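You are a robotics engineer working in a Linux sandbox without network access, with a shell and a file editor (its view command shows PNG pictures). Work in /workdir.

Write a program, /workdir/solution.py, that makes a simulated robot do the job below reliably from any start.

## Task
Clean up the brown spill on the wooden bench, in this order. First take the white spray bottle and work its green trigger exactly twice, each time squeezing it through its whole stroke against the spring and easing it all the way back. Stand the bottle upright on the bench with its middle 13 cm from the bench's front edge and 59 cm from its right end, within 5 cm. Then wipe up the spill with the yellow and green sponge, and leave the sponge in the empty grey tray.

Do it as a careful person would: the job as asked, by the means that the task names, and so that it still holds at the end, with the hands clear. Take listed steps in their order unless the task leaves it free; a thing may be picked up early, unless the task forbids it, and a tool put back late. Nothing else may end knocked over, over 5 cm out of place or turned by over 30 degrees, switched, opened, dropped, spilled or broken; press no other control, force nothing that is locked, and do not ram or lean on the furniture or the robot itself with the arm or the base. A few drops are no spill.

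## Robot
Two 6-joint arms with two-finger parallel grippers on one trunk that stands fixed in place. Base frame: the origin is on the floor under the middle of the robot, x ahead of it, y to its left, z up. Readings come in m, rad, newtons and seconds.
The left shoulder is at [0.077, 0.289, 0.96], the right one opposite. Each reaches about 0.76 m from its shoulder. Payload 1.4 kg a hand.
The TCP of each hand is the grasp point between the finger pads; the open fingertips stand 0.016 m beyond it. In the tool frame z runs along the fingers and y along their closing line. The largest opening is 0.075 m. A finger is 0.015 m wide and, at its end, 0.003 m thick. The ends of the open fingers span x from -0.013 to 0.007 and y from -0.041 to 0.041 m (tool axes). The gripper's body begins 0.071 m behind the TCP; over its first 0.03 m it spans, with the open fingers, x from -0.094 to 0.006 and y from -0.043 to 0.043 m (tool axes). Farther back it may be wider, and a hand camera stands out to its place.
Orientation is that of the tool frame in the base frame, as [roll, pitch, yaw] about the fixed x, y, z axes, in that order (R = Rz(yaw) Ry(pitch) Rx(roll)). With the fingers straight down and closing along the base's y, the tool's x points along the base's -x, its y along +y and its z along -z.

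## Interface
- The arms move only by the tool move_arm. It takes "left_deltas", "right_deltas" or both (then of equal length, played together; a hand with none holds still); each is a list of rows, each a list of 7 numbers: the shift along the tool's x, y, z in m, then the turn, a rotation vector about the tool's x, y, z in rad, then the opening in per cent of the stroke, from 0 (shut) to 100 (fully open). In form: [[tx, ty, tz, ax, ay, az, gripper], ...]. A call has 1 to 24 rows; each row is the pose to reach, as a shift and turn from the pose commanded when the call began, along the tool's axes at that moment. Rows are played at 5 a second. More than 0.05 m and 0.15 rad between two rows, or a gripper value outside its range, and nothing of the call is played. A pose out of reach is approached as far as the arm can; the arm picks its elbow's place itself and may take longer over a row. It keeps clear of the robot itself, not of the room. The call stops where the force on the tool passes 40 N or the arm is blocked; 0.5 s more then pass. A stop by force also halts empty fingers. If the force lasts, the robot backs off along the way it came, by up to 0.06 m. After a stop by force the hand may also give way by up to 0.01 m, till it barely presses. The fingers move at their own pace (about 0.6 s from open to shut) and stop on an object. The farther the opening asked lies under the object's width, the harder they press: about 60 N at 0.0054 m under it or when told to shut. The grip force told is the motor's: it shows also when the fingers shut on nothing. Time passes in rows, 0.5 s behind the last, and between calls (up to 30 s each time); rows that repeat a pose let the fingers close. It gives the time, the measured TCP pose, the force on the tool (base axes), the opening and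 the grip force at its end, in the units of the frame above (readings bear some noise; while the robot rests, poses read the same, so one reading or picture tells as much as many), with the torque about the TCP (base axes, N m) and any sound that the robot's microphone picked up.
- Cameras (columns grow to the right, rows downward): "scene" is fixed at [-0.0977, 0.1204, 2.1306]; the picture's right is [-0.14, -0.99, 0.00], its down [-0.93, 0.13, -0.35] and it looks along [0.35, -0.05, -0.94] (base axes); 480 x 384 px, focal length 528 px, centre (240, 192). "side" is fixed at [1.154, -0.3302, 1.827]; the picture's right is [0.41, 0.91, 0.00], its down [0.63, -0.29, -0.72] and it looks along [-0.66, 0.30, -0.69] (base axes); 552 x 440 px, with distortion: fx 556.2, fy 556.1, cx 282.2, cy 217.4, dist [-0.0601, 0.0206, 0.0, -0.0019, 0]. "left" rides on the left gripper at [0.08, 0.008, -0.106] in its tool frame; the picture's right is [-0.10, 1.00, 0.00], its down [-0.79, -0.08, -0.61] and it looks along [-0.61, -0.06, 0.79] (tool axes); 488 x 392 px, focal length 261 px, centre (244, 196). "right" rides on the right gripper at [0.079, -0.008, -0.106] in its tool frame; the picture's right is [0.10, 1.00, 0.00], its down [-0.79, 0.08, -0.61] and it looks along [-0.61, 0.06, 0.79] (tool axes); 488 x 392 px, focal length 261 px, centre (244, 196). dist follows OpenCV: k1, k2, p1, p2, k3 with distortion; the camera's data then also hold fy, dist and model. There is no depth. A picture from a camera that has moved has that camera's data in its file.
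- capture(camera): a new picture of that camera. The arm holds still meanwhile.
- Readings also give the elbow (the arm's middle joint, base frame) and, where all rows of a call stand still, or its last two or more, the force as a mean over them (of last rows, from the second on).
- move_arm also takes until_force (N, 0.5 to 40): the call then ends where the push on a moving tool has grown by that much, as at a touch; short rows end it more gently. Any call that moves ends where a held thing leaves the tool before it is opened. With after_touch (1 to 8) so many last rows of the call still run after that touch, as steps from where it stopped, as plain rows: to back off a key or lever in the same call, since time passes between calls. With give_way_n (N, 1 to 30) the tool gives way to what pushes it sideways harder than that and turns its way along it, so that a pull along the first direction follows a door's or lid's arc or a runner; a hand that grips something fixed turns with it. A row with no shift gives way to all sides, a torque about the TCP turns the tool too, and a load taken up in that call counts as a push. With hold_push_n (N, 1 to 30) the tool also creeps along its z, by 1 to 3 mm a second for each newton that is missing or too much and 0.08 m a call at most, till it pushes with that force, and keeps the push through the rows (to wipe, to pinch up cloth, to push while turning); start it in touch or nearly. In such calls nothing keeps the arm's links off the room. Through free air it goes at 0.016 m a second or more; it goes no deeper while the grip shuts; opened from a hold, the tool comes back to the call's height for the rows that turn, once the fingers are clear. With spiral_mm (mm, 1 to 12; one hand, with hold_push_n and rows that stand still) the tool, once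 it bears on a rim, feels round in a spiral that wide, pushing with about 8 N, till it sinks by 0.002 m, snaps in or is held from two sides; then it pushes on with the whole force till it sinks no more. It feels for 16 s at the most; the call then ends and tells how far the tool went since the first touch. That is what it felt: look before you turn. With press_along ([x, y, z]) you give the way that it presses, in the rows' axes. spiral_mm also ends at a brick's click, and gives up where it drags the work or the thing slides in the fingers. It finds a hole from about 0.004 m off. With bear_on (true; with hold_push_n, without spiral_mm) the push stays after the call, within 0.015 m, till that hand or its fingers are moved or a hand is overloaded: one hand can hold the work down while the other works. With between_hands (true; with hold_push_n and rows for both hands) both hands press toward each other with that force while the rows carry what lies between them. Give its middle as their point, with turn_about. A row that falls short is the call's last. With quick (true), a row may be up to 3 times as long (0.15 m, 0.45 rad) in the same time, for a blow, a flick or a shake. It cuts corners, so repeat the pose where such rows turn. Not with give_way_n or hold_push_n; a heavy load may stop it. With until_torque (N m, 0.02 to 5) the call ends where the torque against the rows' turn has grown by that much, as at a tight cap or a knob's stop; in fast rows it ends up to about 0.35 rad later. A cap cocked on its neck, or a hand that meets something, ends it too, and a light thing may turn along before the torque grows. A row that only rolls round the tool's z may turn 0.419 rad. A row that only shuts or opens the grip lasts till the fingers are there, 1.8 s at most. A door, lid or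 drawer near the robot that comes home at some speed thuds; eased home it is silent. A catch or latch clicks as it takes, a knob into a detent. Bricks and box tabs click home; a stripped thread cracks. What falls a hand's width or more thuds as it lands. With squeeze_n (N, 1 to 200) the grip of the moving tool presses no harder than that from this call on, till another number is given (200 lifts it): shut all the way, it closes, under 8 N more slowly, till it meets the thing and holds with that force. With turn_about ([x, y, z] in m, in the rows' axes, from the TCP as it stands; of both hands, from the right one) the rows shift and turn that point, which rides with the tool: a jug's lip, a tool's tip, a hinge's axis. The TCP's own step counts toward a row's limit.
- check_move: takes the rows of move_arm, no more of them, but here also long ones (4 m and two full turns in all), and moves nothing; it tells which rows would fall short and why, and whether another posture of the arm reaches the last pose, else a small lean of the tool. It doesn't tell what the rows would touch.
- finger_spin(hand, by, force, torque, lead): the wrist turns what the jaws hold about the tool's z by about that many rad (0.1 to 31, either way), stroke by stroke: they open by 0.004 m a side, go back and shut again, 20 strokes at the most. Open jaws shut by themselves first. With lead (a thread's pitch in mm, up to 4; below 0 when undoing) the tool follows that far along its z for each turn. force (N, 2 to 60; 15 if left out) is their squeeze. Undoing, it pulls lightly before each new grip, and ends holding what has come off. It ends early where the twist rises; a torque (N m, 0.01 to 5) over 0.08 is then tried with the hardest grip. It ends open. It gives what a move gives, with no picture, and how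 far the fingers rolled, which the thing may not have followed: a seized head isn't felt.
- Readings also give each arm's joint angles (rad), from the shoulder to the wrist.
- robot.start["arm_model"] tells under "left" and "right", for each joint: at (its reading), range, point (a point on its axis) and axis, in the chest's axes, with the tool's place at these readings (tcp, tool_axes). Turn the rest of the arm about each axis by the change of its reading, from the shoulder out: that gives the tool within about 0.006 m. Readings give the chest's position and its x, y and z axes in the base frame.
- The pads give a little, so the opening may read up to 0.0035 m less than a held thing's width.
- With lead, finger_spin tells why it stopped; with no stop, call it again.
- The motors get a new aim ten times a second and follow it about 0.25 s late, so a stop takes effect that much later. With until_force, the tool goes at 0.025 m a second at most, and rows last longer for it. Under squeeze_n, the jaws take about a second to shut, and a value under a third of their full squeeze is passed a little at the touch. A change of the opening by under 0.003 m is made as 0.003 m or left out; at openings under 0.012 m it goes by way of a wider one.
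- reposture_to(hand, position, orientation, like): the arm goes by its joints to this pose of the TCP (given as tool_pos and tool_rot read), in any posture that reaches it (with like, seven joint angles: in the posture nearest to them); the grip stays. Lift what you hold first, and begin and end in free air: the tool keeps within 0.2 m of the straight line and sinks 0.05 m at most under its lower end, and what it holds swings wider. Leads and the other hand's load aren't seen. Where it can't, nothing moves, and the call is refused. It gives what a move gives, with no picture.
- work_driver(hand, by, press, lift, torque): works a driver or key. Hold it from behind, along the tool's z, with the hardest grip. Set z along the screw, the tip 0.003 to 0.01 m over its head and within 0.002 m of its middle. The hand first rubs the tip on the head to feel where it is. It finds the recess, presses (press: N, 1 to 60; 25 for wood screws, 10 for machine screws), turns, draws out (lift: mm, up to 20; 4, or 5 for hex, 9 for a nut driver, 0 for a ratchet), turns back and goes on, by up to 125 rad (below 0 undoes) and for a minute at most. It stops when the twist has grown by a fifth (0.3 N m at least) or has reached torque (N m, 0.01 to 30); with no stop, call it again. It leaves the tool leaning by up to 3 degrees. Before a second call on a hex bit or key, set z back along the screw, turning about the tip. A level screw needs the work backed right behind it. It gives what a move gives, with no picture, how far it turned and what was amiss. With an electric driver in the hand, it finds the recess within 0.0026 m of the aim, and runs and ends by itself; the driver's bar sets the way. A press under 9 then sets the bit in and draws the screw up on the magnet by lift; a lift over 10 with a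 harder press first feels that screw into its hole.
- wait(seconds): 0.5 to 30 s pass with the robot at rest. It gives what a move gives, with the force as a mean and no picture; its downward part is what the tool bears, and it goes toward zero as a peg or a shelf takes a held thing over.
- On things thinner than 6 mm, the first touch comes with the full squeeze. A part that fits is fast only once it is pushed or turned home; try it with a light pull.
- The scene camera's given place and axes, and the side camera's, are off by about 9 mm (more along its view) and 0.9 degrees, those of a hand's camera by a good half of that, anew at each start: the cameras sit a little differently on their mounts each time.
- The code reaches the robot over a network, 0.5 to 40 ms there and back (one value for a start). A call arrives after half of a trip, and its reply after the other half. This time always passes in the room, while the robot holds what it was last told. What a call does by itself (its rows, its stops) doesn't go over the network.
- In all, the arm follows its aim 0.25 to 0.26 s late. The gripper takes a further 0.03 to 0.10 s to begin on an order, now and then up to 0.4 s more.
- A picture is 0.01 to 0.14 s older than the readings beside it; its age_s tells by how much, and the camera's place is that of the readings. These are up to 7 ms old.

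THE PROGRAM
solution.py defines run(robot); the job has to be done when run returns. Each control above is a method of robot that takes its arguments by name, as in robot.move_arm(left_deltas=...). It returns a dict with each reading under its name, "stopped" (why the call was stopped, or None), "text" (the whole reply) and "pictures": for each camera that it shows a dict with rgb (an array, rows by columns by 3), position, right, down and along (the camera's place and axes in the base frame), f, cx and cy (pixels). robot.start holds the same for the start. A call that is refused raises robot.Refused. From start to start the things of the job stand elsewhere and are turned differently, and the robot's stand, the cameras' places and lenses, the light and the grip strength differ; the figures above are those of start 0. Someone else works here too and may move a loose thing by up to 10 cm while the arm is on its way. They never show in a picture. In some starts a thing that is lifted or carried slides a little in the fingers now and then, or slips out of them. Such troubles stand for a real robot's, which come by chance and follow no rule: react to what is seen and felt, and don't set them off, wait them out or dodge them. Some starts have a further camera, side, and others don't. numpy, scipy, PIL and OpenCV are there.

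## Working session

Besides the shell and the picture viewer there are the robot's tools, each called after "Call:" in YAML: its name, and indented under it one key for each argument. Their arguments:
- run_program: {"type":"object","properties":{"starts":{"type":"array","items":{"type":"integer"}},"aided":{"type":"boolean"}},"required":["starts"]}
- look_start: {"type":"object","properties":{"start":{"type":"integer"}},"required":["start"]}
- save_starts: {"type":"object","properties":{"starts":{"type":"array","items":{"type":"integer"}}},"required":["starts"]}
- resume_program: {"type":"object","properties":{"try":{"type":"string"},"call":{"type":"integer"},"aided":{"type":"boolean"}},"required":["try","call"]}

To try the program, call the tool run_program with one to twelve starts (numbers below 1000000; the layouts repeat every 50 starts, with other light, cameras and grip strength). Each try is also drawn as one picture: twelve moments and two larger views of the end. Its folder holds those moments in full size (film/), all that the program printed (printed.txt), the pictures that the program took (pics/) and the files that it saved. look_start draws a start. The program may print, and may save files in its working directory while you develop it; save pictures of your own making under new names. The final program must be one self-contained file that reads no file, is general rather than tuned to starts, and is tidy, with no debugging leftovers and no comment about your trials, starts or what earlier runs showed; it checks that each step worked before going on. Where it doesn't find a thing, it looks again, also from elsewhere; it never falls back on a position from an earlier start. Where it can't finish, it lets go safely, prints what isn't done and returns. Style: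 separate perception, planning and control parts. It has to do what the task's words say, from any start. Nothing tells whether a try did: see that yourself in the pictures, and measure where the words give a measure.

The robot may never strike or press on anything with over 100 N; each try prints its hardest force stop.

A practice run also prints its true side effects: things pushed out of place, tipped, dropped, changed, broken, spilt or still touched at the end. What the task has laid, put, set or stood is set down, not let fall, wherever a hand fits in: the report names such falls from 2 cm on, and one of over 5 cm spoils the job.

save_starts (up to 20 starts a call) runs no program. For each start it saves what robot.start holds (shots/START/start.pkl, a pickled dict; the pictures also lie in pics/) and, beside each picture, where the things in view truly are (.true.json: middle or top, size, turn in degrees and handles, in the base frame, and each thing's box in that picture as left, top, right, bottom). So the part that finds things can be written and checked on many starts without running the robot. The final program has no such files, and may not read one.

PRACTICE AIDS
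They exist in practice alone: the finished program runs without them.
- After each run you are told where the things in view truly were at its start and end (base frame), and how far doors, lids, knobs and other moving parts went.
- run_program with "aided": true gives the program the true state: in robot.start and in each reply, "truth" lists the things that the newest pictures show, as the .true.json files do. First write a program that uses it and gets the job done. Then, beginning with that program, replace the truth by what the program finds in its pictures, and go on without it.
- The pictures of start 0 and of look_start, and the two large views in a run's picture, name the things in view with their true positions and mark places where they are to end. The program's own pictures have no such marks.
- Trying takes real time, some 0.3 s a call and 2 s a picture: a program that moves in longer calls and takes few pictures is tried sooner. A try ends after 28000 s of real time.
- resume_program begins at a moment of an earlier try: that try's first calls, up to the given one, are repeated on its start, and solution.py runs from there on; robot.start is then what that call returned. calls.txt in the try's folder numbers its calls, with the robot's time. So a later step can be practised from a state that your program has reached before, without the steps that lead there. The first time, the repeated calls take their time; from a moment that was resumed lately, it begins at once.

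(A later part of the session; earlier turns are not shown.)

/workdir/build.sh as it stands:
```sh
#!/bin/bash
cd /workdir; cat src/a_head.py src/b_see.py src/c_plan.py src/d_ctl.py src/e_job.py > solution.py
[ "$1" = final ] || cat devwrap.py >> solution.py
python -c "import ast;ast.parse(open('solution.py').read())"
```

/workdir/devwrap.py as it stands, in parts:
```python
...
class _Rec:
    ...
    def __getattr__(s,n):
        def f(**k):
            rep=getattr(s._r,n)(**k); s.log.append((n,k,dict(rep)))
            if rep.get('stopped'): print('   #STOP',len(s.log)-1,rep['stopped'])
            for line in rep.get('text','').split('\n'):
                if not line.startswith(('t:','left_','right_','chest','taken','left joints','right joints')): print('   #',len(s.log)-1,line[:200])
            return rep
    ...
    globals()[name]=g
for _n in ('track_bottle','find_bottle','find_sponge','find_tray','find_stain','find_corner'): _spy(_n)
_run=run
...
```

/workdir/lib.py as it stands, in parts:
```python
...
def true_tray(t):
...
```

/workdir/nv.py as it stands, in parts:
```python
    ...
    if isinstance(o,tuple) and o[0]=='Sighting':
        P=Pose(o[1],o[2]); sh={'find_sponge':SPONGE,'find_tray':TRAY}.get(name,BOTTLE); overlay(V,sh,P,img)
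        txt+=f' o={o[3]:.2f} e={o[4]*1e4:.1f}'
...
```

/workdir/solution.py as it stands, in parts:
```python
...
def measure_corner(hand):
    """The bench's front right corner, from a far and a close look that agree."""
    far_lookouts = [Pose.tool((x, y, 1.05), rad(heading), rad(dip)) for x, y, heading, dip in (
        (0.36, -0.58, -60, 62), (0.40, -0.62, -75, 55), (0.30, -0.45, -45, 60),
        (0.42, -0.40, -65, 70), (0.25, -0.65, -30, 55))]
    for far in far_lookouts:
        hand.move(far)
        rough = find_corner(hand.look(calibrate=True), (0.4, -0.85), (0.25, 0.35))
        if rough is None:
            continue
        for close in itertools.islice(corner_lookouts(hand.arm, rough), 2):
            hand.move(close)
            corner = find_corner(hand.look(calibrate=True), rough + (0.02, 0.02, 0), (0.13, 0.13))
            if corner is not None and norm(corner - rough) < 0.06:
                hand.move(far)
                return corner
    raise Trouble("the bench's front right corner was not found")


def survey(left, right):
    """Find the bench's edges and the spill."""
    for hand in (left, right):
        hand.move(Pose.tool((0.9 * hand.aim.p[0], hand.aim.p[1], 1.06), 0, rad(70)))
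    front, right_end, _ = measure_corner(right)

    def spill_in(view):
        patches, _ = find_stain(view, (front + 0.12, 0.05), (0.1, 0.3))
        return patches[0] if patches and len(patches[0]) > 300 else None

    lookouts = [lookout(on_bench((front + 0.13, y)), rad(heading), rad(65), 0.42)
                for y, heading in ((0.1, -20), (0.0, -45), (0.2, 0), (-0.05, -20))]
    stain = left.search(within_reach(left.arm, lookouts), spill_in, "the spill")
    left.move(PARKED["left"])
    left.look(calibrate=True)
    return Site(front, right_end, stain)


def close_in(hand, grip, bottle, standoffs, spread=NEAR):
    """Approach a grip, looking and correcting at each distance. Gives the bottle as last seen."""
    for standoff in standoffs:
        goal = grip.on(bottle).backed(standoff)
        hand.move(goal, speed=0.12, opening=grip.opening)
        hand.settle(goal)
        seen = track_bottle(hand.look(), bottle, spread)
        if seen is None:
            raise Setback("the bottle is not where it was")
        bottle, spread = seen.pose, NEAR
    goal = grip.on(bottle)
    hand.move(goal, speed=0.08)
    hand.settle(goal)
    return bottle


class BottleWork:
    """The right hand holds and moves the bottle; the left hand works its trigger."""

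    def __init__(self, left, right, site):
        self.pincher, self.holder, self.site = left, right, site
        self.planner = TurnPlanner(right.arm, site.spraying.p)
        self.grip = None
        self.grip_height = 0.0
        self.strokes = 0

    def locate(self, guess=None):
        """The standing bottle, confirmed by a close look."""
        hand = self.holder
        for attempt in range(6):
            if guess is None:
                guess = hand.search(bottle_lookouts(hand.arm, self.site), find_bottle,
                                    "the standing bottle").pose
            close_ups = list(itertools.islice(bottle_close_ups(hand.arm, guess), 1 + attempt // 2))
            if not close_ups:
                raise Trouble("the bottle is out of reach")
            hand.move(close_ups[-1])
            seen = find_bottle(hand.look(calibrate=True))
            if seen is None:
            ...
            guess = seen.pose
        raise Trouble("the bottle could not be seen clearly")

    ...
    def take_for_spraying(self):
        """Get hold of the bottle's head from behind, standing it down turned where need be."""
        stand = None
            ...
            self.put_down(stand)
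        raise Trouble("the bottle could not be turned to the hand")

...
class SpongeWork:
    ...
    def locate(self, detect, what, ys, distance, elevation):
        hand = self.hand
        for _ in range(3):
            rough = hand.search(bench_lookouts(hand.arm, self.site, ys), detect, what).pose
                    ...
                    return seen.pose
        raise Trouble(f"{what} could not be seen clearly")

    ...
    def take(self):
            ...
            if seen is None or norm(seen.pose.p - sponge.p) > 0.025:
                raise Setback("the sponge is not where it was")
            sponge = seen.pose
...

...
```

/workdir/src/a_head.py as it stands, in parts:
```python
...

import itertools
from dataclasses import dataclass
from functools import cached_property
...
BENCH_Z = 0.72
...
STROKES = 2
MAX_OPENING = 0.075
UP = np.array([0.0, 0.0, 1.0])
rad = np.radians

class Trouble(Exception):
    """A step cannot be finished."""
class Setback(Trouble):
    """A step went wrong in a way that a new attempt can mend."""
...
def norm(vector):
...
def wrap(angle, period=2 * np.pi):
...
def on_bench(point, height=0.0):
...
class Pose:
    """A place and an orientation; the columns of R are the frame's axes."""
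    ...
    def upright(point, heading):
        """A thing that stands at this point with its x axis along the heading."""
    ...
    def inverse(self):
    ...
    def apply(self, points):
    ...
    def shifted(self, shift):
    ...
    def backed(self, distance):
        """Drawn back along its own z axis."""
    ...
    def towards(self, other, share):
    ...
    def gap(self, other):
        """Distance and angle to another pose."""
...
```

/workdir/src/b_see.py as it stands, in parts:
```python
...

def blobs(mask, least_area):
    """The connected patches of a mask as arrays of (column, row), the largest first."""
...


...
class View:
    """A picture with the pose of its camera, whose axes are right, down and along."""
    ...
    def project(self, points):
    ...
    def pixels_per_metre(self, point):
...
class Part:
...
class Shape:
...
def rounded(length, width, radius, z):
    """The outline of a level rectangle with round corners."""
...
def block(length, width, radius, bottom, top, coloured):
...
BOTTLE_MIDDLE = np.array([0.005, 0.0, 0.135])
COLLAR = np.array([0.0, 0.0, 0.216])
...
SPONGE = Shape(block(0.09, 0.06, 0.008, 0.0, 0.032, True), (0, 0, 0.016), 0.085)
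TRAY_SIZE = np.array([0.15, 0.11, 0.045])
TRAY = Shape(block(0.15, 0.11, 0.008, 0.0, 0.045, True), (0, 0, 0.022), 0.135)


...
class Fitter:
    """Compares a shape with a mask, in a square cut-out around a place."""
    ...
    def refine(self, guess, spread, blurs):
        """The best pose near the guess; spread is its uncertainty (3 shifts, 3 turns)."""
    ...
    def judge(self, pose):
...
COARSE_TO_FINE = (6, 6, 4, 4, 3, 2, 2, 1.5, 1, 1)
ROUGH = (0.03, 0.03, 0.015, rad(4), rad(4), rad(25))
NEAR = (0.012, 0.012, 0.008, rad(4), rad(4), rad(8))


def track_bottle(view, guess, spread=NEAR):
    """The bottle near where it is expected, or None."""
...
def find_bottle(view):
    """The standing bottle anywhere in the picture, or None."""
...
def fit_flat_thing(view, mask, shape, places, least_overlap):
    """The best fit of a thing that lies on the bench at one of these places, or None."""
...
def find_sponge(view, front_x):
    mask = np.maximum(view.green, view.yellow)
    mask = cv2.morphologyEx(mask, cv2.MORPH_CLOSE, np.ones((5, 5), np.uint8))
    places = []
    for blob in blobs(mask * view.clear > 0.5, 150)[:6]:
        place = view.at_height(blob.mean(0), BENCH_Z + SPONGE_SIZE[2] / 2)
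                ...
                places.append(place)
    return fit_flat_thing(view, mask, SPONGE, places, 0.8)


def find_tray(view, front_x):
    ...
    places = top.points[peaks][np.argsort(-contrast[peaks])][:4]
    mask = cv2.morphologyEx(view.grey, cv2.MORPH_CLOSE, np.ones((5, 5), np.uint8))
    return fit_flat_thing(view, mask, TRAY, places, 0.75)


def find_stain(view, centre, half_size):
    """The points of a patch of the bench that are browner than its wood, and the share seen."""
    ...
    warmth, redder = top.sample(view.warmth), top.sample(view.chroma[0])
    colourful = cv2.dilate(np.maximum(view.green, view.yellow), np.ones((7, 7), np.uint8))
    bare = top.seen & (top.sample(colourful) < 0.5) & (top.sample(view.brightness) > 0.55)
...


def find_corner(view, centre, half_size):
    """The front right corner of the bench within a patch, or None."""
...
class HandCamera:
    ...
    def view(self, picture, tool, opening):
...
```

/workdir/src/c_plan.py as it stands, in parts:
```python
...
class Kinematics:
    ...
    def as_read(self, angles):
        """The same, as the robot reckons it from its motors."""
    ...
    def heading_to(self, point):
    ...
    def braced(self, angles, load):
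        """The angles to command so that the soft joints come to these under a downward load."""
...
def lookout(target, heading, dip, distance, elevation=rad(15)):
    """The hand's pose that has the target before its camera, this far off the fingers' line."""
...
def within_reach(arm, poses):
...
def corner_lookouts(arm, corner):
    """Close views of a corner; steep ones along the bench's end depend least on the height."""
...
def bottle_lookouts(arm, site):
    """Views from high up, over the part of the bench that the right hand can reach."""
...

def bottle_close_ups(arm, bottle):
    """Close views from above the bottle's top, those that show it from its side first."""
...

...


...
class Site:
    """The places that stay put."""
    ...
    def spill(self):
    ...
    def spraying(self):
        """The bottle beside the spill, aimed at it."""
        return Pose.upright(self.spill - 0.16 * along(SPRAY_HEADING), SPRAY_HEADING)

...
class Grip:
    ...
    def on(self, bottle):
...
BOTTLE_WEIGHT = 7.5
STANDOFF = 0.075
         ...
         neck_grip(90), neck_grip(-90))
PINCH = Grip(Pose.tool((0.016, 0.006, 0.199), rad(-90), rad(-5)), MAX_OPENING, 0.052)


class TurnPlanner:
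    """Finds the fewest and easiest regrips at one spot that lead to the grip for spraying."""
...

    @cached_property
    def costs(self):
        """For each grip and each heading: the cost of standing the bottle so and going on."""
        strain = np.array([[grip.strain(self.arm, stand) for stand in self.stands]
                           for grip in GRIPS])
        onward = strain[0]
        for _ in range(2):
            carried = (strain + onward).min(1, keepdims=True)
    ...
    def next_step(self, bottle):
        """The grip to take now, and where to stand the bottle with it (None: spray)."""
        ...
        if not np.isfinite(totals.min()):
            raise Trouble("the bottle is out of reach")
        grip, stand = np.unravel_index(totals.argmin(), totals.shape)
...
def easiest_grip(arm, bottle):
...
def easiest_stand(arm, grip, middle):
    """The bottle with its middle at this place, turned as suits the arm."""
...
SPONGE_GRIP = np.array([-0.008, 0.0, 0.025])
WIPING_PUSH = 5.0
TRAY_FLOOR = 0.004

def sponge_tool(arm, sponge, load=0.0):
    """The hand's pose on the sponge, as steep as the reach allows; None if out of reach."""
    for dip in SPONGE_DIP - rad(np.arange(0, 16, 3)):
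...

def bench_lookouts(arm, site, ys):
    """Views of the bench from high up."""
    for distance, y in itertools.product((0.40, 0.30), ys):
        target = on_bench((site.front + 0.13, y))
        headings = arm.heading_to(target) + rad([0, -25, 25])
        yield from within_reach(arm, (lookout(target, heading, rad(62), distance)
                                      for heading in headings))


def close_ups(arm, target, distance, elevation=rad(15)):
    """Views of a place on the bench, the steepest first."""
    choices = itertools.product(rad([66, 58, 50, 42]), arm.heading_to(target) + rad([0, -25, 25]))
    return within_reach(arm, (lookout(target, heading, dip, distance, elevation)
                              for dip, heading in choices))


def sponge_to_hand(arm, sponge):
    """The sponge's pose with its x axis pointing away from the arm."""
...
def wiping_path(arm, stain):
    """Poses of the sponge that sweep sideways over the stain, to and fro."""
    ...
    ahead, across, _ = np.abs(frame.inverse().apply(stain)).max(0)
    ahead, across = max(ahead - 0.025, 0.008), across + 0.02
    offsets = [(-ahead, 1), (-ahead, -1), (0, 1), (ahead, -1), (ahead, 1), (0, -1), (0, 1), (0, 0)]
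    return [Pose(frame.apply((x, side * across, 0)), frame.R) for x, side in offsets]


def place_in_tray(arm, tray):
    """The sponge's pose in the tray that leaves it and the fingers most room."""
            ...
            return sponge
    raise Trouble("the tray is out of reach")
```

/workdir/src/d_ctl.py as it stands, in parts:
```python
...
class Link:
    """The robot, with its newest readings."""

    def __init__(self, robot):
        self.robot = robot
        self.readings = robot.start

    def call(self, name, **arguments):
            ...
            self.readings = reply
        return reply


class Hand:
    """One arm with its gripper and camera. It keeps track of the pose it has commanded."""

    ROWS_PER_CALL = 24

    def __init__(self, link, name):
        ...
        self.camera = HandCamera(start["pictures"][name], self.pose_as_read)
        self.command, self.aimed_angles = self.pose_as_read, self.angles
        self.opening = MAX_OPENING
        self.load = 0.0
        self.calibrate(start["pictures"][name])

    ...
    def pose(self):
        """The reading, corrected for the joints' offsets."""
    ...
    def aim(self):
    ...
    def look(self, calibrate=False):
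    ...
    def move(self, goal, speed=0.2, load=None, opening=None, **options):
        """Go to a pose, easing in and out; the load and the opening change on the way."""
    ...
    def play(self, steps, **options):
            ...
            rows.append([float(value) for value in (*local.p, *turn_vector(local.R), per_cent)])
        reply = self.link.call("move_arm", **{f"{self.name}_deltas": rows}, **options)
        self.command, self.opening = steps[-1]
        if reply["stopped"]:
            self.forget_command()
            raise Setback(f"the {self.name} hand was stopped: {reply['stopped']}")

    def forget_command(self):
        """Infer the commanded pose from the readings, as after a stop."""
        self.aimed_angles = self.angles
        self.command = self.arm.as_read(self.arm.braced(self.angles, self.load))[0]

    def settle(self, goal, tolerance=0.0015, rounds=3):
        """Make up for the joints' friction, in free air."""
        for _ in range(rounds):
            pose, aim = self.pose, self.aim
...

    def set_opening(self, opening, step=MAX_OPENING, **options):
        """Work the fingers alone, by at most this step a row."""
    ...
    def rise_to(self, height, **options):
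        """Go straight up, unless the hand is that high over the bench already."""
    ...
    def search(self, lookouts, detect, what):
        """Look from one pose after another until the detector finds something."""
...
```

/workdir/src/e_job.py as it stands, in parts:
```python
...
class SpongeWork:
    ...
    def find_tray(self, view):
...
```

```bash
cd /workdir && cat > t9.py <<'E'
from lib import *
def unview(v):
    V=View({'rgb':v[3],'f':v[5],'cx':v[6][0]+.5,'cy':v[6][1]+.5},Pose(v[1],v[2])); V.clear=v[4].astype(np.float32); return V
notes=pickle.load(open('runs/013_start4/notes.pkl','rb')); log=pickle.load(open('runs/013_start4/log.pkl','rb'))
ims=[]
for i,name,a,o in notes:
    if (i,name) in ((72,'find_sponge'),(104,'find_tray'),(116,'find_tray')):
        V=unview(a[0]); t={x['name']:x for x in log[i][2]['truth']}
        T=true_tray(t); s=find_tray(V,0.36)
        img=V.rgb[...,::-1].astype(np.uint8).copy()
        c=V.project(T.apply((0,0,0.02))).astype(int); r=int(0.12*V.pixels_per_metre(T.p))
        M=np.array([[250/r,0,250-c[0]*250/r],[0,250/r,250-c[1]*250/r]])
        big=cv2.warpAffine(img,M,(500,500),flags=cv2.INTER_CUBIC)
        g=cv2.warpAffine(np.uint8(255*V.grey),M,(500,500))
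        if s:
            px=V.project(s.pose.apply(TRAY.parts.corners)); px=px@M[:,:2].T+M[:,2]
            for k in (px[:20],px[20:]): cv2.polylines(big,[k.round().astype(np.int32)],True,(0,0,255),1,cv2.LINE_AA)
            print(i,s.pose.p-T.p,s.overlap)
        ims.append(np.vstack([big,cv2.cvtColor(g,cv2.COLOR_GRAY2BGR)]))
cv2.imwrite('v/m1.png',np.hstack(ims))
E
python t9.py
```

```text
72 [ 0.0118  0.0058 -0.0006] 0.9615851
104 [ 0.0116  0.0022 -0.0006] 0.96108913
```

View /workdir/v/m1.png

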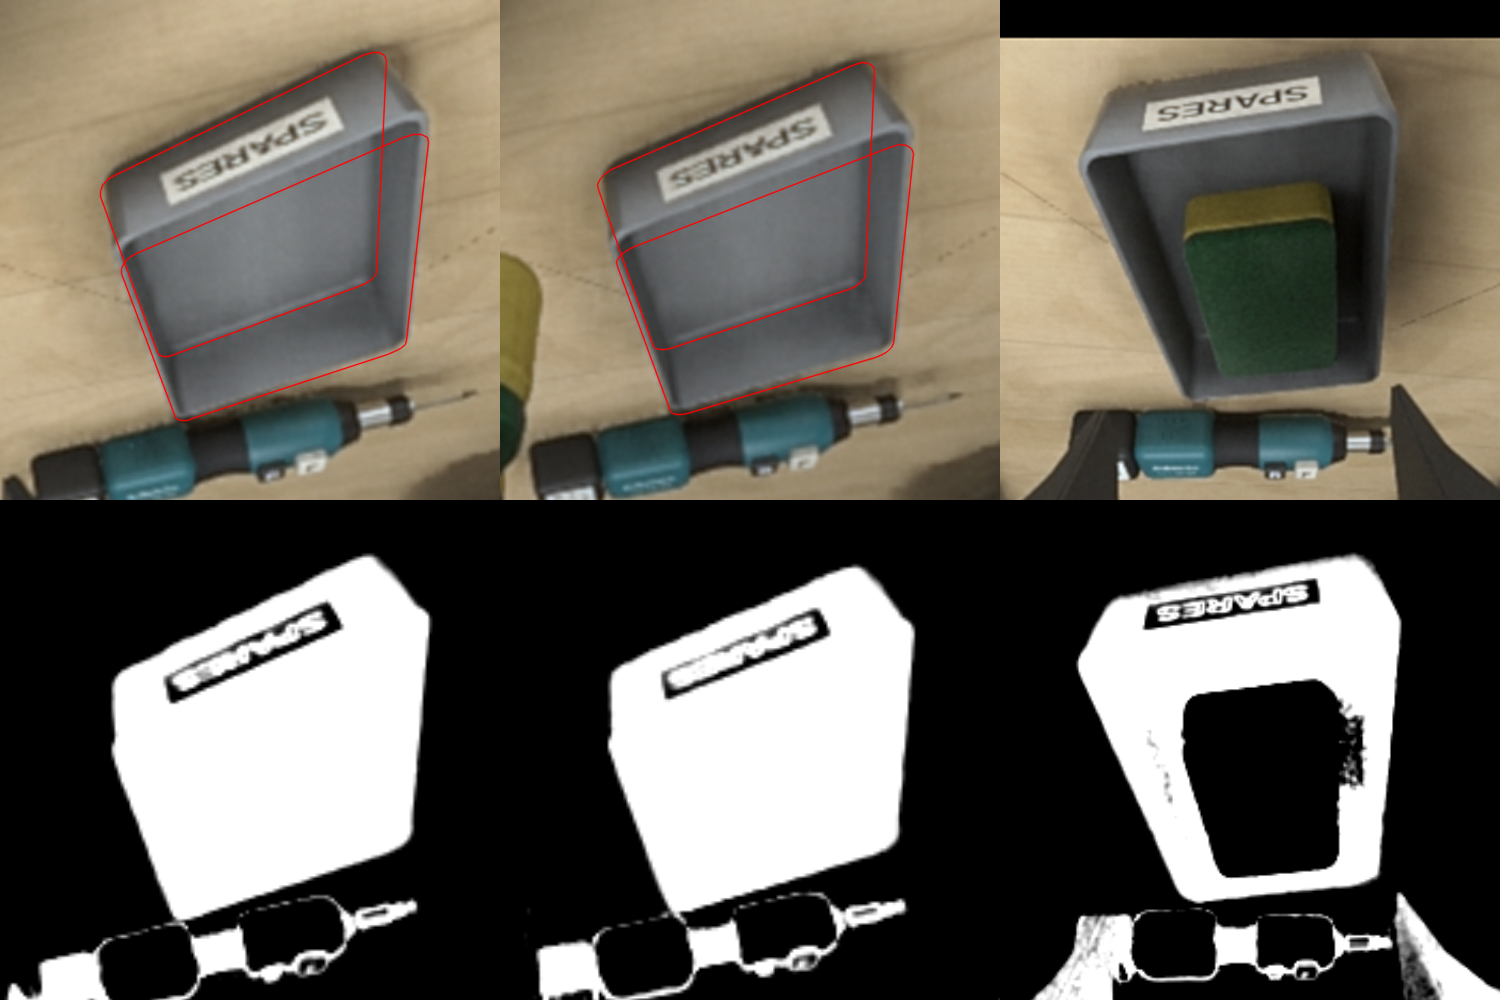

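```bash
cd /workdir && cat > t9.py <<'E'
from lib import *
import lib
def unview(v):
    V=View({'rgb':v[3],'f':v[5],'cx':v[6][0]+.5,'cy':v[6][1]+.5},Pose(v[1],v[2])); V.clear=v[4].astype(np.float32); return V
notes=pickle.load(open('runs/013_start4/notes.pkl','rb')); log=pickle.load(open('runs/013_start4/log.pkl','rb'))
for d in (0,0.003,0.005,0.007,0.009):
  for r in (0.008,0.012):
    sh=Shape(Part(np.vstack([rounded(0.15-2*d,0.11-2*d,r,0),rounded(0.15,0.11,r,0.042),rounded(0.15,0.11,r,0.045)]),True),(0,0,0.022),0.135)
    out=[]
    for i,name,a,o in notes:
        if (i,name) in ((72,'find_sponge'),(104,'find_tray'),(108,'find_tray'),(116,'find_tray')):
            V=unview(a[0]); t={x['name']:x for x in log[i][2]['truth']}
            T=true_tray(t)
            mask=np.maximum(V.grey,np.maximum(V.green,V.yellow)) if i==116 else V.grey
            mask=cv2.morphologyEx(mask, cv2.MORPH_CLOSE, np.ones((9, 9), np.uint8))
            f=Fitter(V,mask,sh,T.apply(sh.centre),160); s=f.judge(f.refine(T,ROUGH,COARSE_TO_FINE+(1,1)))
            out.append(f'{np.round(1000*(s.pose.p-T.p))} {s.overlap:.3f}')
    print(d,r,*out,sep=' | ')
E
python t9.py
```

```text
0 | 0.008 | [12.  3.  3.] 0.951 | [12.  1.  2.] 0.952 | [11.  3. -4.] 0.980 | [ 9.  5. -2.] 0.965
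0 | 0.012 | [12.  4.  2.] 0.952 | [11.  1.  3.] 0.953 | [11.  3. -3.] 0.977 | [ 9.  5. -1.] 0.963
0.003 | 0.008 | [7. 3. 4.] 0.960 | [9. 0. 2.] 0.960 | [ 6.  5. -2.] 0.986 | [ 6.  5. -1.] 0.969
0.003 | 0.012 | [7. 3. 4.] 0.956 | [ 7. -0.  3.] 0.957 | [5. 5. 1.] 0.984 | [ 6.  5. -1.] 0.961
0.005 | 0.008 | [6. 2. 4.] 0.962 | [ 6. -1.  3.] 0.961 | [2. 6. 2.] 0.985 | [ 4.  4. -1.] 0.970
0.005 | 0.012 | [5. 1. 5.] 0.957 | [ 6. -1.  3.] 0.956 | [2. 6. 2.] 0.984 | [ 4.  4. -1.] 0.961
0.007 | 0.008 | [4. 1. 4.] 0.962 | [ 4. -2.  4.] 0.962 | [1. 5. 2.] 0.985 | [ 3.  4. -0.] 0.971
0.007 | 0.012 | [2. 0. 6.] 0.956 | [ 2. -3.  5.] 0.956 | [-0.  6.  4.] 0.984 | [ 3.  4. -0.] 0.962
0.009 | 0.008 | [ 1. -0.  5.] 0.960 | [ 2. -3.  4.] 0.959 | [-1.  5.  1.] 0.986 | [ 1.  3. -0.] 0.968
0.009 | 0.012 | [ 0. -1.  6.] 0.956 | [ 1. -3.  5.] 0.955 | [-2.  5.  2.] 0.986 | [ 1.  3. -0.] 0.965
```

```bash
cd /workdir && python - <<'E'
import re
p='src/b_see.py'; s=open(p).read()
s=s.replace('''TRAY = Shape(block(0.15, 0.11, 0.008, 0.0, 0.045, True), (0, 0, 0.022), 0.135)
''','''TRAY = Shape(Part(np.vstack([rounded(0.136, 0.096, 0.008, 0.0), rounded(0.15, 0.11, 0.008, 0.042),
                             rounded(0.15, 0.11, 0.008, 0.045)]), True), (0, 0, 0.022), 0.135)
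''')
s=s.replace('''    @cached_property
    def white(self):''','''    @cached_property
    def foam(self):
        """Either of the sponge's colours."""
        return close_gaps(np.maximum(self.green, self.yellow))

    @cached_property
    def white(self):''')
s=s.replace('''def blobs(mask, least_area):''','''def close_gaps(mask):
    return cv2.morphologyEx(mask, cv2.MORPH_CLOSE, np.ones((5, 5), np.uint8))


def blobs(mask, least_area):''')
s=s.replace('''    mask = np.maximum(view.green, view.yellow)
    mask = cv2.morphologyEx(mask, cv2.MORPH_CLOSE, np.ones((5, 5), np.uint8))
    places = []
    for blob in blobs(mask * view.clear > 0.5, 150)[:6]:''','''    places = []
    for blob in blobs(view.foam * view.clear > 0.5, 150)[:6]:''')
s=s.replace("return fit_flat_thing(view, mask, SPONGE, places, 0.8)","return fit_flat_thing(view, view.foam, SPONGE, places, 0.8)")
s=s.replace('''    mask = cv2.morphologyEx(view.grey, cv2.MORPH_CLOSE, np.ones((5, 5), np.uint8))
    return fit_flat_thing(view, mask, TRAY, places, 0.75)
''','''    return fit_flat_thing(view, close_gaps(view.grey), TRAY, places, 0.75)


def track_tray(view, guess):
    """The tray near where it is expected, also if the sponge hides part of it, or None."""
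    view.clear *= cv2.dilate(view.foam, np.ones((9, 9), np.uint8)) < 0.5
    fitter = Fitter(view, close_gaps(view.grey), TRAY, guess.apply(TRAY.centre))
    found = fitter.judge(fitter.refine(guess, FLAT, COARSE_TO_FINE))
    distance, angle = found.pose.gap(guess)
    return found if found.overlap > 0.85 and distance < 0.03 and angle < rad(12) else None
''')
s=s.replace('''NEAR = (0.012, 0.012, 0.008, rad(4), rad(4), rad(8))
''','''NEAR = (0.012, 0.012, 0.008, rad(4), rad(4), rad(8))
FLAT = (0.012, 0.012, 0.004, rad(1), rad(1), rad(8))
''')
s=s.replace("colourful = cv2.dilate(np.maximum(view.green, view.yellow), np.ones((7, 7), np.uint8))","colourful = cv2.dilate(view.foam, np.ones((7, 7), np.uint8))")
open(p,'w').write(s)

p='src/d_ctl.py'; s=open(p).read()
s=s.replace('''    """The robot, with its newest readings."""

    def __init__(self, robot):
        self.robot = robot
        self.readings = robot.start
''','''    """The robot, with its hands and its newest readings."""

    def __init__(self, robot):
        self.robot = robot
        self.readings = robot.start
        self.hands = Hand(self, "left"), Hand(self, "right")
''')
s=s.replace('''        reply = self.link.call("move_arm", **{f"{self.name}_deltas": rows}, **options)
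        self.command, self.opening = steps[-1]
        if reply["stopped"]:
            self.forget_command()
            raise Setback(f"the {self.name} hand was stopped: {reply['stopped']}")

    def forget_command(self):
        """Infer the commanded pose from the readings, as after a stop."""
        self.aimed_angles = self.angles
        self.command = self.arm.as_read(self.arm.braced(self.angles, self.load))[0]
''','''        before = [hand.pose_as_read for hand in self.link.hands]
        reply = self.link.call("move_arm", **{f"{self.name}_deltas": rows}, **options)
        self.command, self.opening = steps[-1]
        if reply["stopped"]:
            # A stop makes the measured pose the commanded one, for the resting hand too.
            for hand, pose in zip(self.link.hands, before):
                hand.command = pose
            self.forget_command()
            raise Setback(reply["stopped"].split(";")[0])

    def forget_command(self):
        """Take the present pose for the commanded one, as it is without a load."""
        self.command, self.aimed_angles, self.load = self.pose_as_read, self.angles, 0.0
''')
s=s.replace('''        self.command, self.aimed_angles = self.pose_as_read, self.angles
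        self.opening = MAX_OPENING
        self.load = 0.0
''','''        self.command, self.aimed_angles, self.load = self.pose_as_read, self.angles, 0.0
        self.opening = MAX_OPENING
''')
s=s.replace('''    def set_opening(self, opening''','''    def reach(self, goal, tolerance=0.0015, **options):
        self.move(goal, **options)
        self.settle(goal, tolerance)

    def set_opening(self, opening''')
s=s.replace("def settle(self, goal, tolerance=0.0015, rounds=3):","def settle(self, goal, tolerance):").replace("for _ in range(rounds):","for _ in range(3):")
open(p,'w').write(s)

p='src/c_plan.py'; s=open(p).read()
s=s.replace('''    ahead, across = max(ahead - 0.025, 0.008), across + 0.02
    offsets = [(-ahead, 1), (-ahead, -1), (0, 1), (ahead, -1), (ahead, 1), (0, -1), (0, 1), (0, 0)]
    return [Pose(frame.apply((x, side * across, 0)), frame.R) for x, side in offsets]
''','''    ahead, across = np.clip(ahead - 0.02, 0.015, 0.025), np.clip(across + 0.03, 0.055, 0.07)
    lanes = ahead * np.array([-1, -1, -1, 0, 0, 1, 1, 1, 0, -1, 0])
    return [Pose(frame.apply((x, (-1) ** i * across, 0)), frame.R) for i, x in enumerate(lanes)]
''')
s=s.replace('''def bottle_close_ups(arm, bottle):''','''def spill_lookouts(arm, places):
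    """Views of places on the bench from higher than the bottle's top."""
    choices = itertools.product(rad([0, 25, -25]), places)
    return within_reach(arm, (lookout(place, arm.heading_to(place) + swing, rad(65), 0.42)
                              for swing, place in choices))


def bottle_close_ups(arm, bottle):''')
s=s.replace('''    raise Trouble("the tray is out of reach")
''','''    raise Trouble("the tray is out of reach")


def lies_in_tray(sponge, tray):
    corners = (tray.inverse() @ sponge).apply(rounded(0.09, 0.06, 0.008, 0))
    return bool(np.all(np.abs(corners) < (TRAY_SIZE[0] / 2 + 0.005, TRAY_SIZE[1] / 2 + 0.005, 0.03)))
''')
open(p,'w').write(s)
E
cat > src/e_job.py <<'E'
# ======================================================================================
# The job
# ======================================================================================

PARKED = {"left": Pose.tool((0.28, 0.27, 1.06), 0, rad(70)),
          "right": Pose.tool((0.28, -0.50, 1.06), 0, rad(70))}
ATTEMPTS = 8


def park(hand):
    hand.move(PARKED[hand.name], opening=MAX_OPENING)


def persist(step, let_go):
    """Do a step; after a setback let go of everything and begin the step anew."""
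    for attempt in range(ATTEMPTS):
        try:
            if attempt:
                let_go()
            return step()
        except Setback as setback:
            print(f"Setback: {setback}.")
    raise Trouble("there were too many setbacks")


# ---- The survey ----


def measure_corner(hand):
    """The bench's front right corner, from a far and a close look that agree."""
    far_lookouts = [Pose.tool((x, y, 1.05), rad(heading), rad(dip)) for x, y, heading, dip in (
        (0.36, -0.58, -60, 62), (0.40, -0.62, -75, 55), (0.30, -0.45, -45, 60),
        (0.42, -0.40, -65, 70), (0.25, -0.65, -30, 55))]
    for far in far_lookouts:
        hand.move(far)
        rough = find_corner(hand.look(calibrate=True), (0.4, -0.85), (0.25, 0.35))
        if rough is None:
            continue
        for close in itertools.islice(corner_lookouts(hand.arm, rough), 2):
            hand.move(close)
            corner = find_corner(hand.look(calibrate=True), rough + (0.02, 0.02, 0), (0.13, 0.13))
            if corner is not None and norm(corner - rough) < 0.06:
                hand.move(far)
                return corner + (rough - corner) / 3
    raise Trouble("the bench's front right corner was not found")


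def survey(left, right):
    """Find the bench's edges and the spill."""
    for hand in (left, right):
        hand.move(Pose.tool((0.9 * hand.aim.p[0], hand.aim.p[1], 1.06), 0, rad(70)))
    front, right_end, _ = measure_corner(right)

    def spill_in(view):
        patches, _ = find_stain(view, (front + 0.12, 0.05), (0.1, 0.3))
        return patches[0] if patches and len(patches[0]) > 300 else None

    places = [on_bench((front + 0.13, y)) for y in (0.08, -0.02, 0.2)]
    stain = left.search(spill_lookouts(left.arm, places), spill_in, "the spill")
    park(left)
    left.look(calibrate=True)
    return Site(front, right_end, stain)


# ---- The bottle ----

OVER_BOTTLE = 0.33
CARRY_HEIGHT = 0.022
GOAL_TOLERANCE = 0.02


def close_in(hand, grip, bottle, standoffs, spread=NEAR):
    """Approach a grip; at each distance look and correct until the hand is in line."""
    for standoff in standoffs:
        for _ in range(3):
            hand.reach(grip.on(bottle).backed(standoff), speed=0.12, opening=grip.opening)
            seen = track_bottle(hand.look(), bottle, spread)
            if seen is None:
                raise Setback("the bottle is not where it was")
            shift, swing = grip.on(bottle).gap(grip.on(seen.pose))
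            bottle, spread = seen.pose, NEAR
            if shift < standoff / 4 and swing < rad(12):
                break
        else:
            raise Setback("the hand does not get in line with the bottle")
    hand.reach(grip.on(bottle), speed=0.08)


class BottleWork:
    """The right hand holds and moves the bottle; the left hand works its trigger."""

    def __init__(self, left, right, site):
        self.pincher, self.holder, self.site = left, right, site
        self.planner = TurnPlanner(right.arm, site.spraying.p)
        self.grip = None            # while the right hand is at the bottle
        self.grip_height = None     # over the bench, while it holds the bottle
        self.pinching = False       # while the left hand is at the bottle
        self.strokes = 0

    def spray(self):
        """Take the bottle, aim it at the spill and make the strokes that are still due."""
        if self.strokes < STROKES:
            self.take_for_spraying()
            self.carry_to(self.site.spraying)
            self.close_in_on_trigger()
            while self.strokes < STROKES:
                self.stroke()
            self.leave_trigger()

    def stand_at_goal(self):
        """Set the bottle down at its place, and move it again until it is seen to stand there."""
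        arm, stand = self.holder.arm, None
        for _ in range(4):
            if self.grip:
                stand = easiest_stand(arm, self.grip, self.site.goal)
                self.put_down(stand)
            bottle = self.locate(stand)
            if norm(on_bench(bottle.apply(BOTTLE_MIDDLE)) - self.site.goal) < GOAL_TOLERANCE:
                return park(self.holder)
            self.take(easiest_grip(arm, bottle), bottle)
        raise Trouble("the bottle does not stay at its place")

    def let_go(self):
        """Leave the bottle standing where it is, from any state."""
        if self.pinching:
            self.leave_trigger()
        if self.grip:
            self.release()
        for hand in (self.pincher, self.holder):
            hand.forget_command()

    def locate(self, guess=None):
        """The standing bottle, confirmed by a close look."""
        hand = self.holder
        for attempt in range(6):
            if guess is None:
                guess = hand.search(bottle_lookouts(hand.arm, self.site), find_bottle,
                                    "the standing bottle").pose
            close_ups = list(itertools.islice(bottle_close_ups(hand.arm, guess), 1 + attempt // 2))
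            if not close_ups:
                raise Trouble("the bottle is out of reach")
            hand.move(close_ups[-1])
            seen = find_bottle(hand.look(calibrate=True))
            if seen is None:
                guess = None
                continue
            distance = norm(seen.pose.apply(COLLAR) - guess.apply(COLLAR))
            if distance < 0.045 and abs(wrap(seen.pose.heading - guess.heading)) < rad(20):
                return seen.pose
            guess = seen.pose
        raise Trouble("the bottle could not be seen clearly")

    def take_for_spraying(self):
        """Get hold of the bottle's head from behind, standing it down turned where need be."""
        stand = None
        for _ in range(5):
            bottle = self.locate(stand)
            grip, stand = self.planner.next_step(bottle)
            self.take(grip, bottle)
            if stand is None:
                return
            self.put_down(stand)
        raise Trouble("the bottle could not be turned to the hand")

    def take(self, grip, bottle):
        hand = self.holder
        ready = grip.on(bottle).backed(STANDOFF)
        hand.move(Pose(on_bench(ready.p, OVER_BOTTLE), ready.R))
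        self.grip = grip
        close_in(hand, grip, bottle, (STANDOFF, 0.035))
        hand.set_opening(grip.width + 0.012)
        hand.set_opening(0.0, step=0.004)
        self.grip_height = hand.pose.p[2] - BENCH_Z
        self.check_hold()
        hand.move(hand.aim, speed=0.08, load=BOTTLE_WEIGHT)
        lifted = Pose(on_bench(hand.aim.p, self.grip_height + CARRY_HEIGHT), hand.aim.R)
        hand.reach(lifted, tolerance=0.004, speed=0.08)
        self.check_hold()

    def check_hold(self):
        if abs(self.holder.width - self.grip.width) > 0.005:
            raise Setback("the bottle is not held properly")

    def carry_to(self, stand):
        tool = self.grip.on(stand)
        goal = Pose(on_bench(tool.p, self.grip_height + CARRY_HEIGHT), tool.R)
        self.holder.reach(goal, tolerance=0.004, speed=0.12)
        self.check_hold()

    def put_down(self, stand):
        self.carry_to(stand)
        self.release()

    def release(self):
        """Lower the bottle onto the bench if the fingers hold it, open them and draw back."""
        hand = self.holder
        if self.grip_height and hand.width > EMPTY:
            down = Pose(on_bench(hand.pose.p, self.grip_height), hand.aim.R)
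            hand.move(down, speed=0.05)
            hand.move(down.shifted(-0.002 * UP), speed=0.06, load=0.0)
        self.grip_height = None
        hand.set_opening(self.grip.opening, step=0.005)
        hand.move(hand.aim.backed(STANDOFF), speed=0.1, load=0.0)
        hand.rise_to(OVER_BOTTLE, opening=MAX_OPENING)
        self.grip = None

    def close_in_on_trigger(self):
        bottle = self.holder.pose @ self.grip.tool.inverse()
        self.pincher.move(PINCH.on(bottle).backed(0.09).shifted(PINCH_DETOUR))
        self.pinching = True
        close_in(self.pincher, PINCH, bottle, (0.09, 0.05, 0.025), ROUGH)

    def stroke(self):
        """Squeeze the trigger until it clicks at the end of its stroke, and ease it back."""
        hand = self.pincher
        self.check_hold()
        hand.set_opening(0.072)
        try:
            hand.set_opening(0.042, step=0.003, squeeze_n=30)
        finally:
            clicked = hand.link.heard("click")
            self.strokes += clicked
        hand.set_opening(0.072, step=0.003)
        if not clicked:
            raise Setback("the trigger did not reach the end of its stroke")
        if hand.width < 0.069:
            raise Setback("the trigger is not free")

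    def leave_trigger(self):
        hand = self.pincher
        hand.set_opening(MAX_OPENING, step=0.003)
        hand.move(hand.aim.backed(0.09), speed=0.1)
        self.pinching = False
        hand.move(hand.aim.shifted(PINCH_DETOUR))
        park(hand)


# ---- The sponge ----

HOVER = 0.025
OVER_RIM = 0.06


class SpongeWork:
    """The left hand wipes with the sponge and lays it in the tray; the right hand looks on."""

    def __init__(self, left, right, site):
        self.hand, self.watcher, self.site = left, right, site
        self.tray = None
        self.engaged = False        # while the hand is low at the sponge
        self.bench_error = 0.0      # how much higher than it is the hand sees the bench

    @property
    def holding(self):
        return self.hand.opening == 0 and self.hand.width > EMPTY

    def wipe(self):
        """Wipe until no stain is seen any more."""
        if not self.holding:
            self.take()
        stain = self.site.stain
        for _ in range(4):
            self.scrub(stain)
            stain = self.remaining_stain()
            if stain is None:
                return
        raise Trouble("some of the spill does not come off")

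    def put_away(self):
        """Lay the sponge in the tray and see that it lies there."""
        if not self.holding:
            self.take()
        self.carry_over_tray()
        self.set_down(place_in_tray(self.hand.arm, self.tray))
        self.withdraw()
        sponge = self.locate(find_sponge, "the sponge", self.tray.p)
        tray = track_tray(self.hand.look(), self.tray)
        if tray is None or not lies_in_tray(sponge, tray.pose):
            raise Setback("the sponge does not lie in the tray")
        park(self.hand)

    def let_go(self):
        """Leave the sponge lying beside the spill, or where it has slipped to."""
        if self.holding:
            aside = beside_spill(self.hand.arm, self.site)
            self.hand.rise_to(SPONGE_GRIP[2] + HOVER, load=0.0)
            self.hand.move(Pose(on_bench(aside.p, self.hand.aim.p[2] - BENCH_Z),
                                self.tool_for(aside).R), speed=0.15)
            self.set_down(aside)
        if self.engaged:
            self.withdraw()
        for hand in (self.hand, self.watcher):
            hand.forget_command()

    def locate(self, find, what, guess):
        """A thing that lies on the bench, confirmed by a second and closer look."""
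        hand = self.hand

        def detect(view):
            return find(view, self.site.front)

        for _ in range(3):
            rough = hand.search(bench_lookouts(hand.arm, self.site, guess[1]), detect, what).pose
            for pose in itertools.islice(close_ups(hand.arm, rough.p), 2):
                hand.move(pose)
                seen = detect(hand.look())
                if seen and norm(seen.pose.p - rough.p) < 0.05:
                    return seen.pose
        raise Trouble(f"{what} could not be seen clearly")

    def tool_for(self, sponge, load=0.0):
        tool = sponge_tool(self.hand.arm, sponge.shifted(self.bench_error * UP), load)
        if tool is None:
            raise Trouble("the left hand cannot take the sponge to its place")
        return tool

    def take(self):
        """Look for the tray while the hand is still empty, then pick up the sponge."""
        hand = self.hand
        tray = self.locate(find_tray, "the tray", self.site.spill + (0, 0.33, 0))
        self.tray = Pose.upright(on_bench(tray.p), tray.heading)
        sponge = self.locate(find_sponge, "the sponge", self.site.spill + (0, 0.2, 0))
        self.engaged, self.bench_error = True, 0.0
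        for standoff in (0.08, 0.04):
            tool = self.tool_for(sponge_to_hand(hand.arm, sponge))
            hand.reach(tool.backed(standoff), tolerance=0.003, speed=0.15)
            seen = find_sponge(hand.look(), self.site.front)
            if seen is None or norm(seen.pose.p - sponge.p) > standoff / 3:
                raise Setback("the sponge is not where it was")
            sponge = seen.pose
        hand.reach(self.tool_for(sponge_to_hand(hand.arm, sponge)), tolerance=0.003, speed=0.08)
        hand.set_opening(0.0, squeeze_n=SPONGE_SQUEEZE)
        self.bench_error = np.clip(hand.pose.p[2] - SPONGE_GRIP[2] - BENCH_Z, -0.012, 0.012)
        hand.move(hand.aim.shifted(HOVER * UP), speed=0.1)
        self.check_hold()

    def check_hold(self):
        if not self.holding:
            raise Setback("the sponge is not in the hand")

    def scrub(self, stain):
        hand = self.hand
        path = [self.tool_for(pose, -WIPING_PUSH) for pose in wiping_path(hand.arm, stain)]
        hand.move(path[0].shifted(HOVER * UP), speed=0.15)
        hand.move(path[0], speed=0.08, load=-WIPING_PUSH)
        for tool in path[1:]:
            hand.move(tool, speed=0.14)
        hand.move(hand.aim.shifted(HOVER * UP), speed=0.1, load=0.0)
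        hand.move(self.tool_for(beside_spill(hand.arm, self.site)).shifted(HOVER * UP), speed=0.15)
        self.check_hold()

    def remaining_stain(self):
        """The points of the spill that the right hand's camera still sees, or None."""
        def inspect(view):
            patches, share_seen = find_stain(view, self.site.spill, (0.06, 0.07))
            return patches if share_seen > 0.9 else None

        lookouts = spill_lookouts(self.watcher.arm, [self.site.spill - (0, 0.04, 0)])
        patches = self.watcher.search(lookouts, inspect, "a clear view of the spill")
        park(self.watcher)
        return np.vstack(patches) if patches else None

    def carry_over_tray(self):
        """Carry the sponge low, lift it over the rim and correct by a look at the tray."""
        hand = self.hand
        above = self.tool_for(place_in_tray(hand.arm, self.tray)).shifted(OVER_RIM * UP)
        start = hand.aim
        share = max(1 - 0.16 / norm(above.p - start.p), 0.0)
        halfway = start.towards(above, share)
        hand.move(Pose(np.append(halfway.p[:2], above.p[2]), halfway.R), speed=0.15)
        hand.reach(above, tolerance=0.003, speed=0.15)
        seen = track_tray(hand.look(), self.tray)
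        if seen is None:
            raise Setback("the tray is not where it was")
        self.tray = Pose.upright(on_bench(seen.pose.p), seen.pose.heading)
        above = self.tool_for(place_in_tray(hand.arm, self.tray)).shifted(OVER_RIM * UP)
        hand.reach(above, tolerance=0.003, speed=0.1)
        self.check_hold()

    def set_down(self, sponge):
        tool = self.tool_for(sponge)
        self.hand.move(tool, speed=0.06)
        self.hand.move(tool, speed=0.06, load=-1.0)

    def withdraw(self):
        hand = self.hand
        hand.set_opening(max(hand.opening, 0.066), step=0.008)
        hand.rise_to(0.1, speed=0.1, load=0.0)
        hand.rise_to(0.18, opening=MAX_OPENING)
        self.engaged = False


def run(robot):
    left, right = Link(robot).hands
    undone = ["spraying twice", "standing the bottle at its place", "wiping up the spill",
              "leaving the sponge in the tray"]
    work = None
    try:
        site = persist(lambda: survey(left, right), lambda: None)
        bottle, sponge = BottleWork(left, right, site), SpongeWork(left, right, site)
        for work, step in ((bottle, bottle.spray), (bottle, bottle.stand_at_goal),
                           (sponge, sponge.wipe), (sponge, sponge.put_away)):
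            persist(step, work.let_go)
            undone.pop(0)
        print("The job is done.")
    except Trouble as trouble:
        print(f"Giving up: {trouble}. Not done: {', '.join(undone)}.")
        for _ in range(3 if work else 0):
            with contextlib.suppress(Trouble):
                return work.let_go()
E
python - <<'E'
p='/workdir/src/a_head.py'; s=open(p).read()
s=s.replace("import itertools\n","import contextlib\nimport itertools\n").replace("MAX_OPENING = 0.075\n","MAX_OPENING = 0.075\nEMPTY = 0.004       # fingers that shut further than this hold nothing\n")
open(p,'w').write(s)
p='/workdir/src/d_ctl.py'; s=open(p).read()
s=s.replace('''        return reply


class Hand''','''        return reply

    def heard(self, sound):
        """Whether the microphone picked this up during the last move."""
        return sound in str(self.readings.get("heard"))


class Hand''')
open(p,'w').write(s)
p='/workdir/src/c_plan.py'; s=open(p).read()
s=s.replace('''MAX_OPENING, 0.052)
''','''MAX_OPENING, 0.052)
PINCH_DETOUR = (0, 0.1, 0.05)
''')
s=s.replace("WIPING_PUSH = 5.0\n","SPONGE_SQUEEZE = 10.0\nWIPING_PUSH = 5.0\n")
s=s.replace('''def bench_lookouts(arm, site, ys):
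    """Views of the bench from high up."""
    for distance, y in itertools.product((0.40, 0.30), ys):
        target = on_bench((site.front + 0.13, y))
        headings = arm.heading_to(target) + rad([0, -25, 25])
        yield from within_reach(arm, (lookout(target, heading, rad(62), distance)
                                      for heading in headings))


def close_ups(arm, target, distance, elevation=rad(15)):
    """Views of a place on the bench, the steepest first."""
    choices = itertools.product(rad([66, 58, 50, 42]), arm.heading_to(target) + rad([0, -25, 25]))
    return within_reach(arm, (lookout(target, heading, dip, distance, elevation)
                              for dip, heading in choices))
''','''def bench_lookouts(arm, site, y):
    """Views of the bench from high up, round about this y."""
    for swing, shift in itertools.product(rad([0, -25, 25]), (0, -0.15, 0.15)):
        target = on_bench((site.front + 0.13, y + shift))
        pose = lookout(target, arm.heading_to(target) + swing, rad(62), 0.40)
        yield from within_reach(arm, [pose])


def close_ups(arm, target):
    """Views of a place on the bench, the steepest first."""
    choices = itertools.product(rad([66, 58, 50, 42]), arm.heading_to(target) + rad([0, -25, 25]))
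    return within_reach(arm, (lookout(target, heading, dip, 0.27) for dip, heading in choices))
''')
s=s.replace('''def place_in_tray(arm, tray):''','''def beside_spill(arm, site):
    """A pose of the sponge that leaves the view of the spill free."""
    place = site.spill + (-0.03, 0.125, 0)
    return Pose.upright(place, arm.heading_to(place))


def place_in_tray(arm, tray):''')
open(p,'w').write(s)
p='/workdir/devwrap.py'; s=open(p).read()
s=s.replace("'find_corner'): _spy","'find_corner','track_tray'): _spy")
s=s.replace("if rep.get('stopped'): print('   #STOP',len(s.log)-1,rep['stopped'])","if rep.get('stopped'): print('   #STOP',len(s.log)-1)")
s=s.replace("if not line.startswith(('t:',","if not line.startswith(('stopped','heard: click','t:',")
open(p,'w').write(s)
p='/workdir/nv.py'; s=open(p).read()
s=s.replace("'find_tray':TRAY}","'find_tray':TRAY,'track_tray':TRAY}")
open(p,'w').write(s)
E
./build.sh; python -c "import lib"
```

```text
(no output)
```

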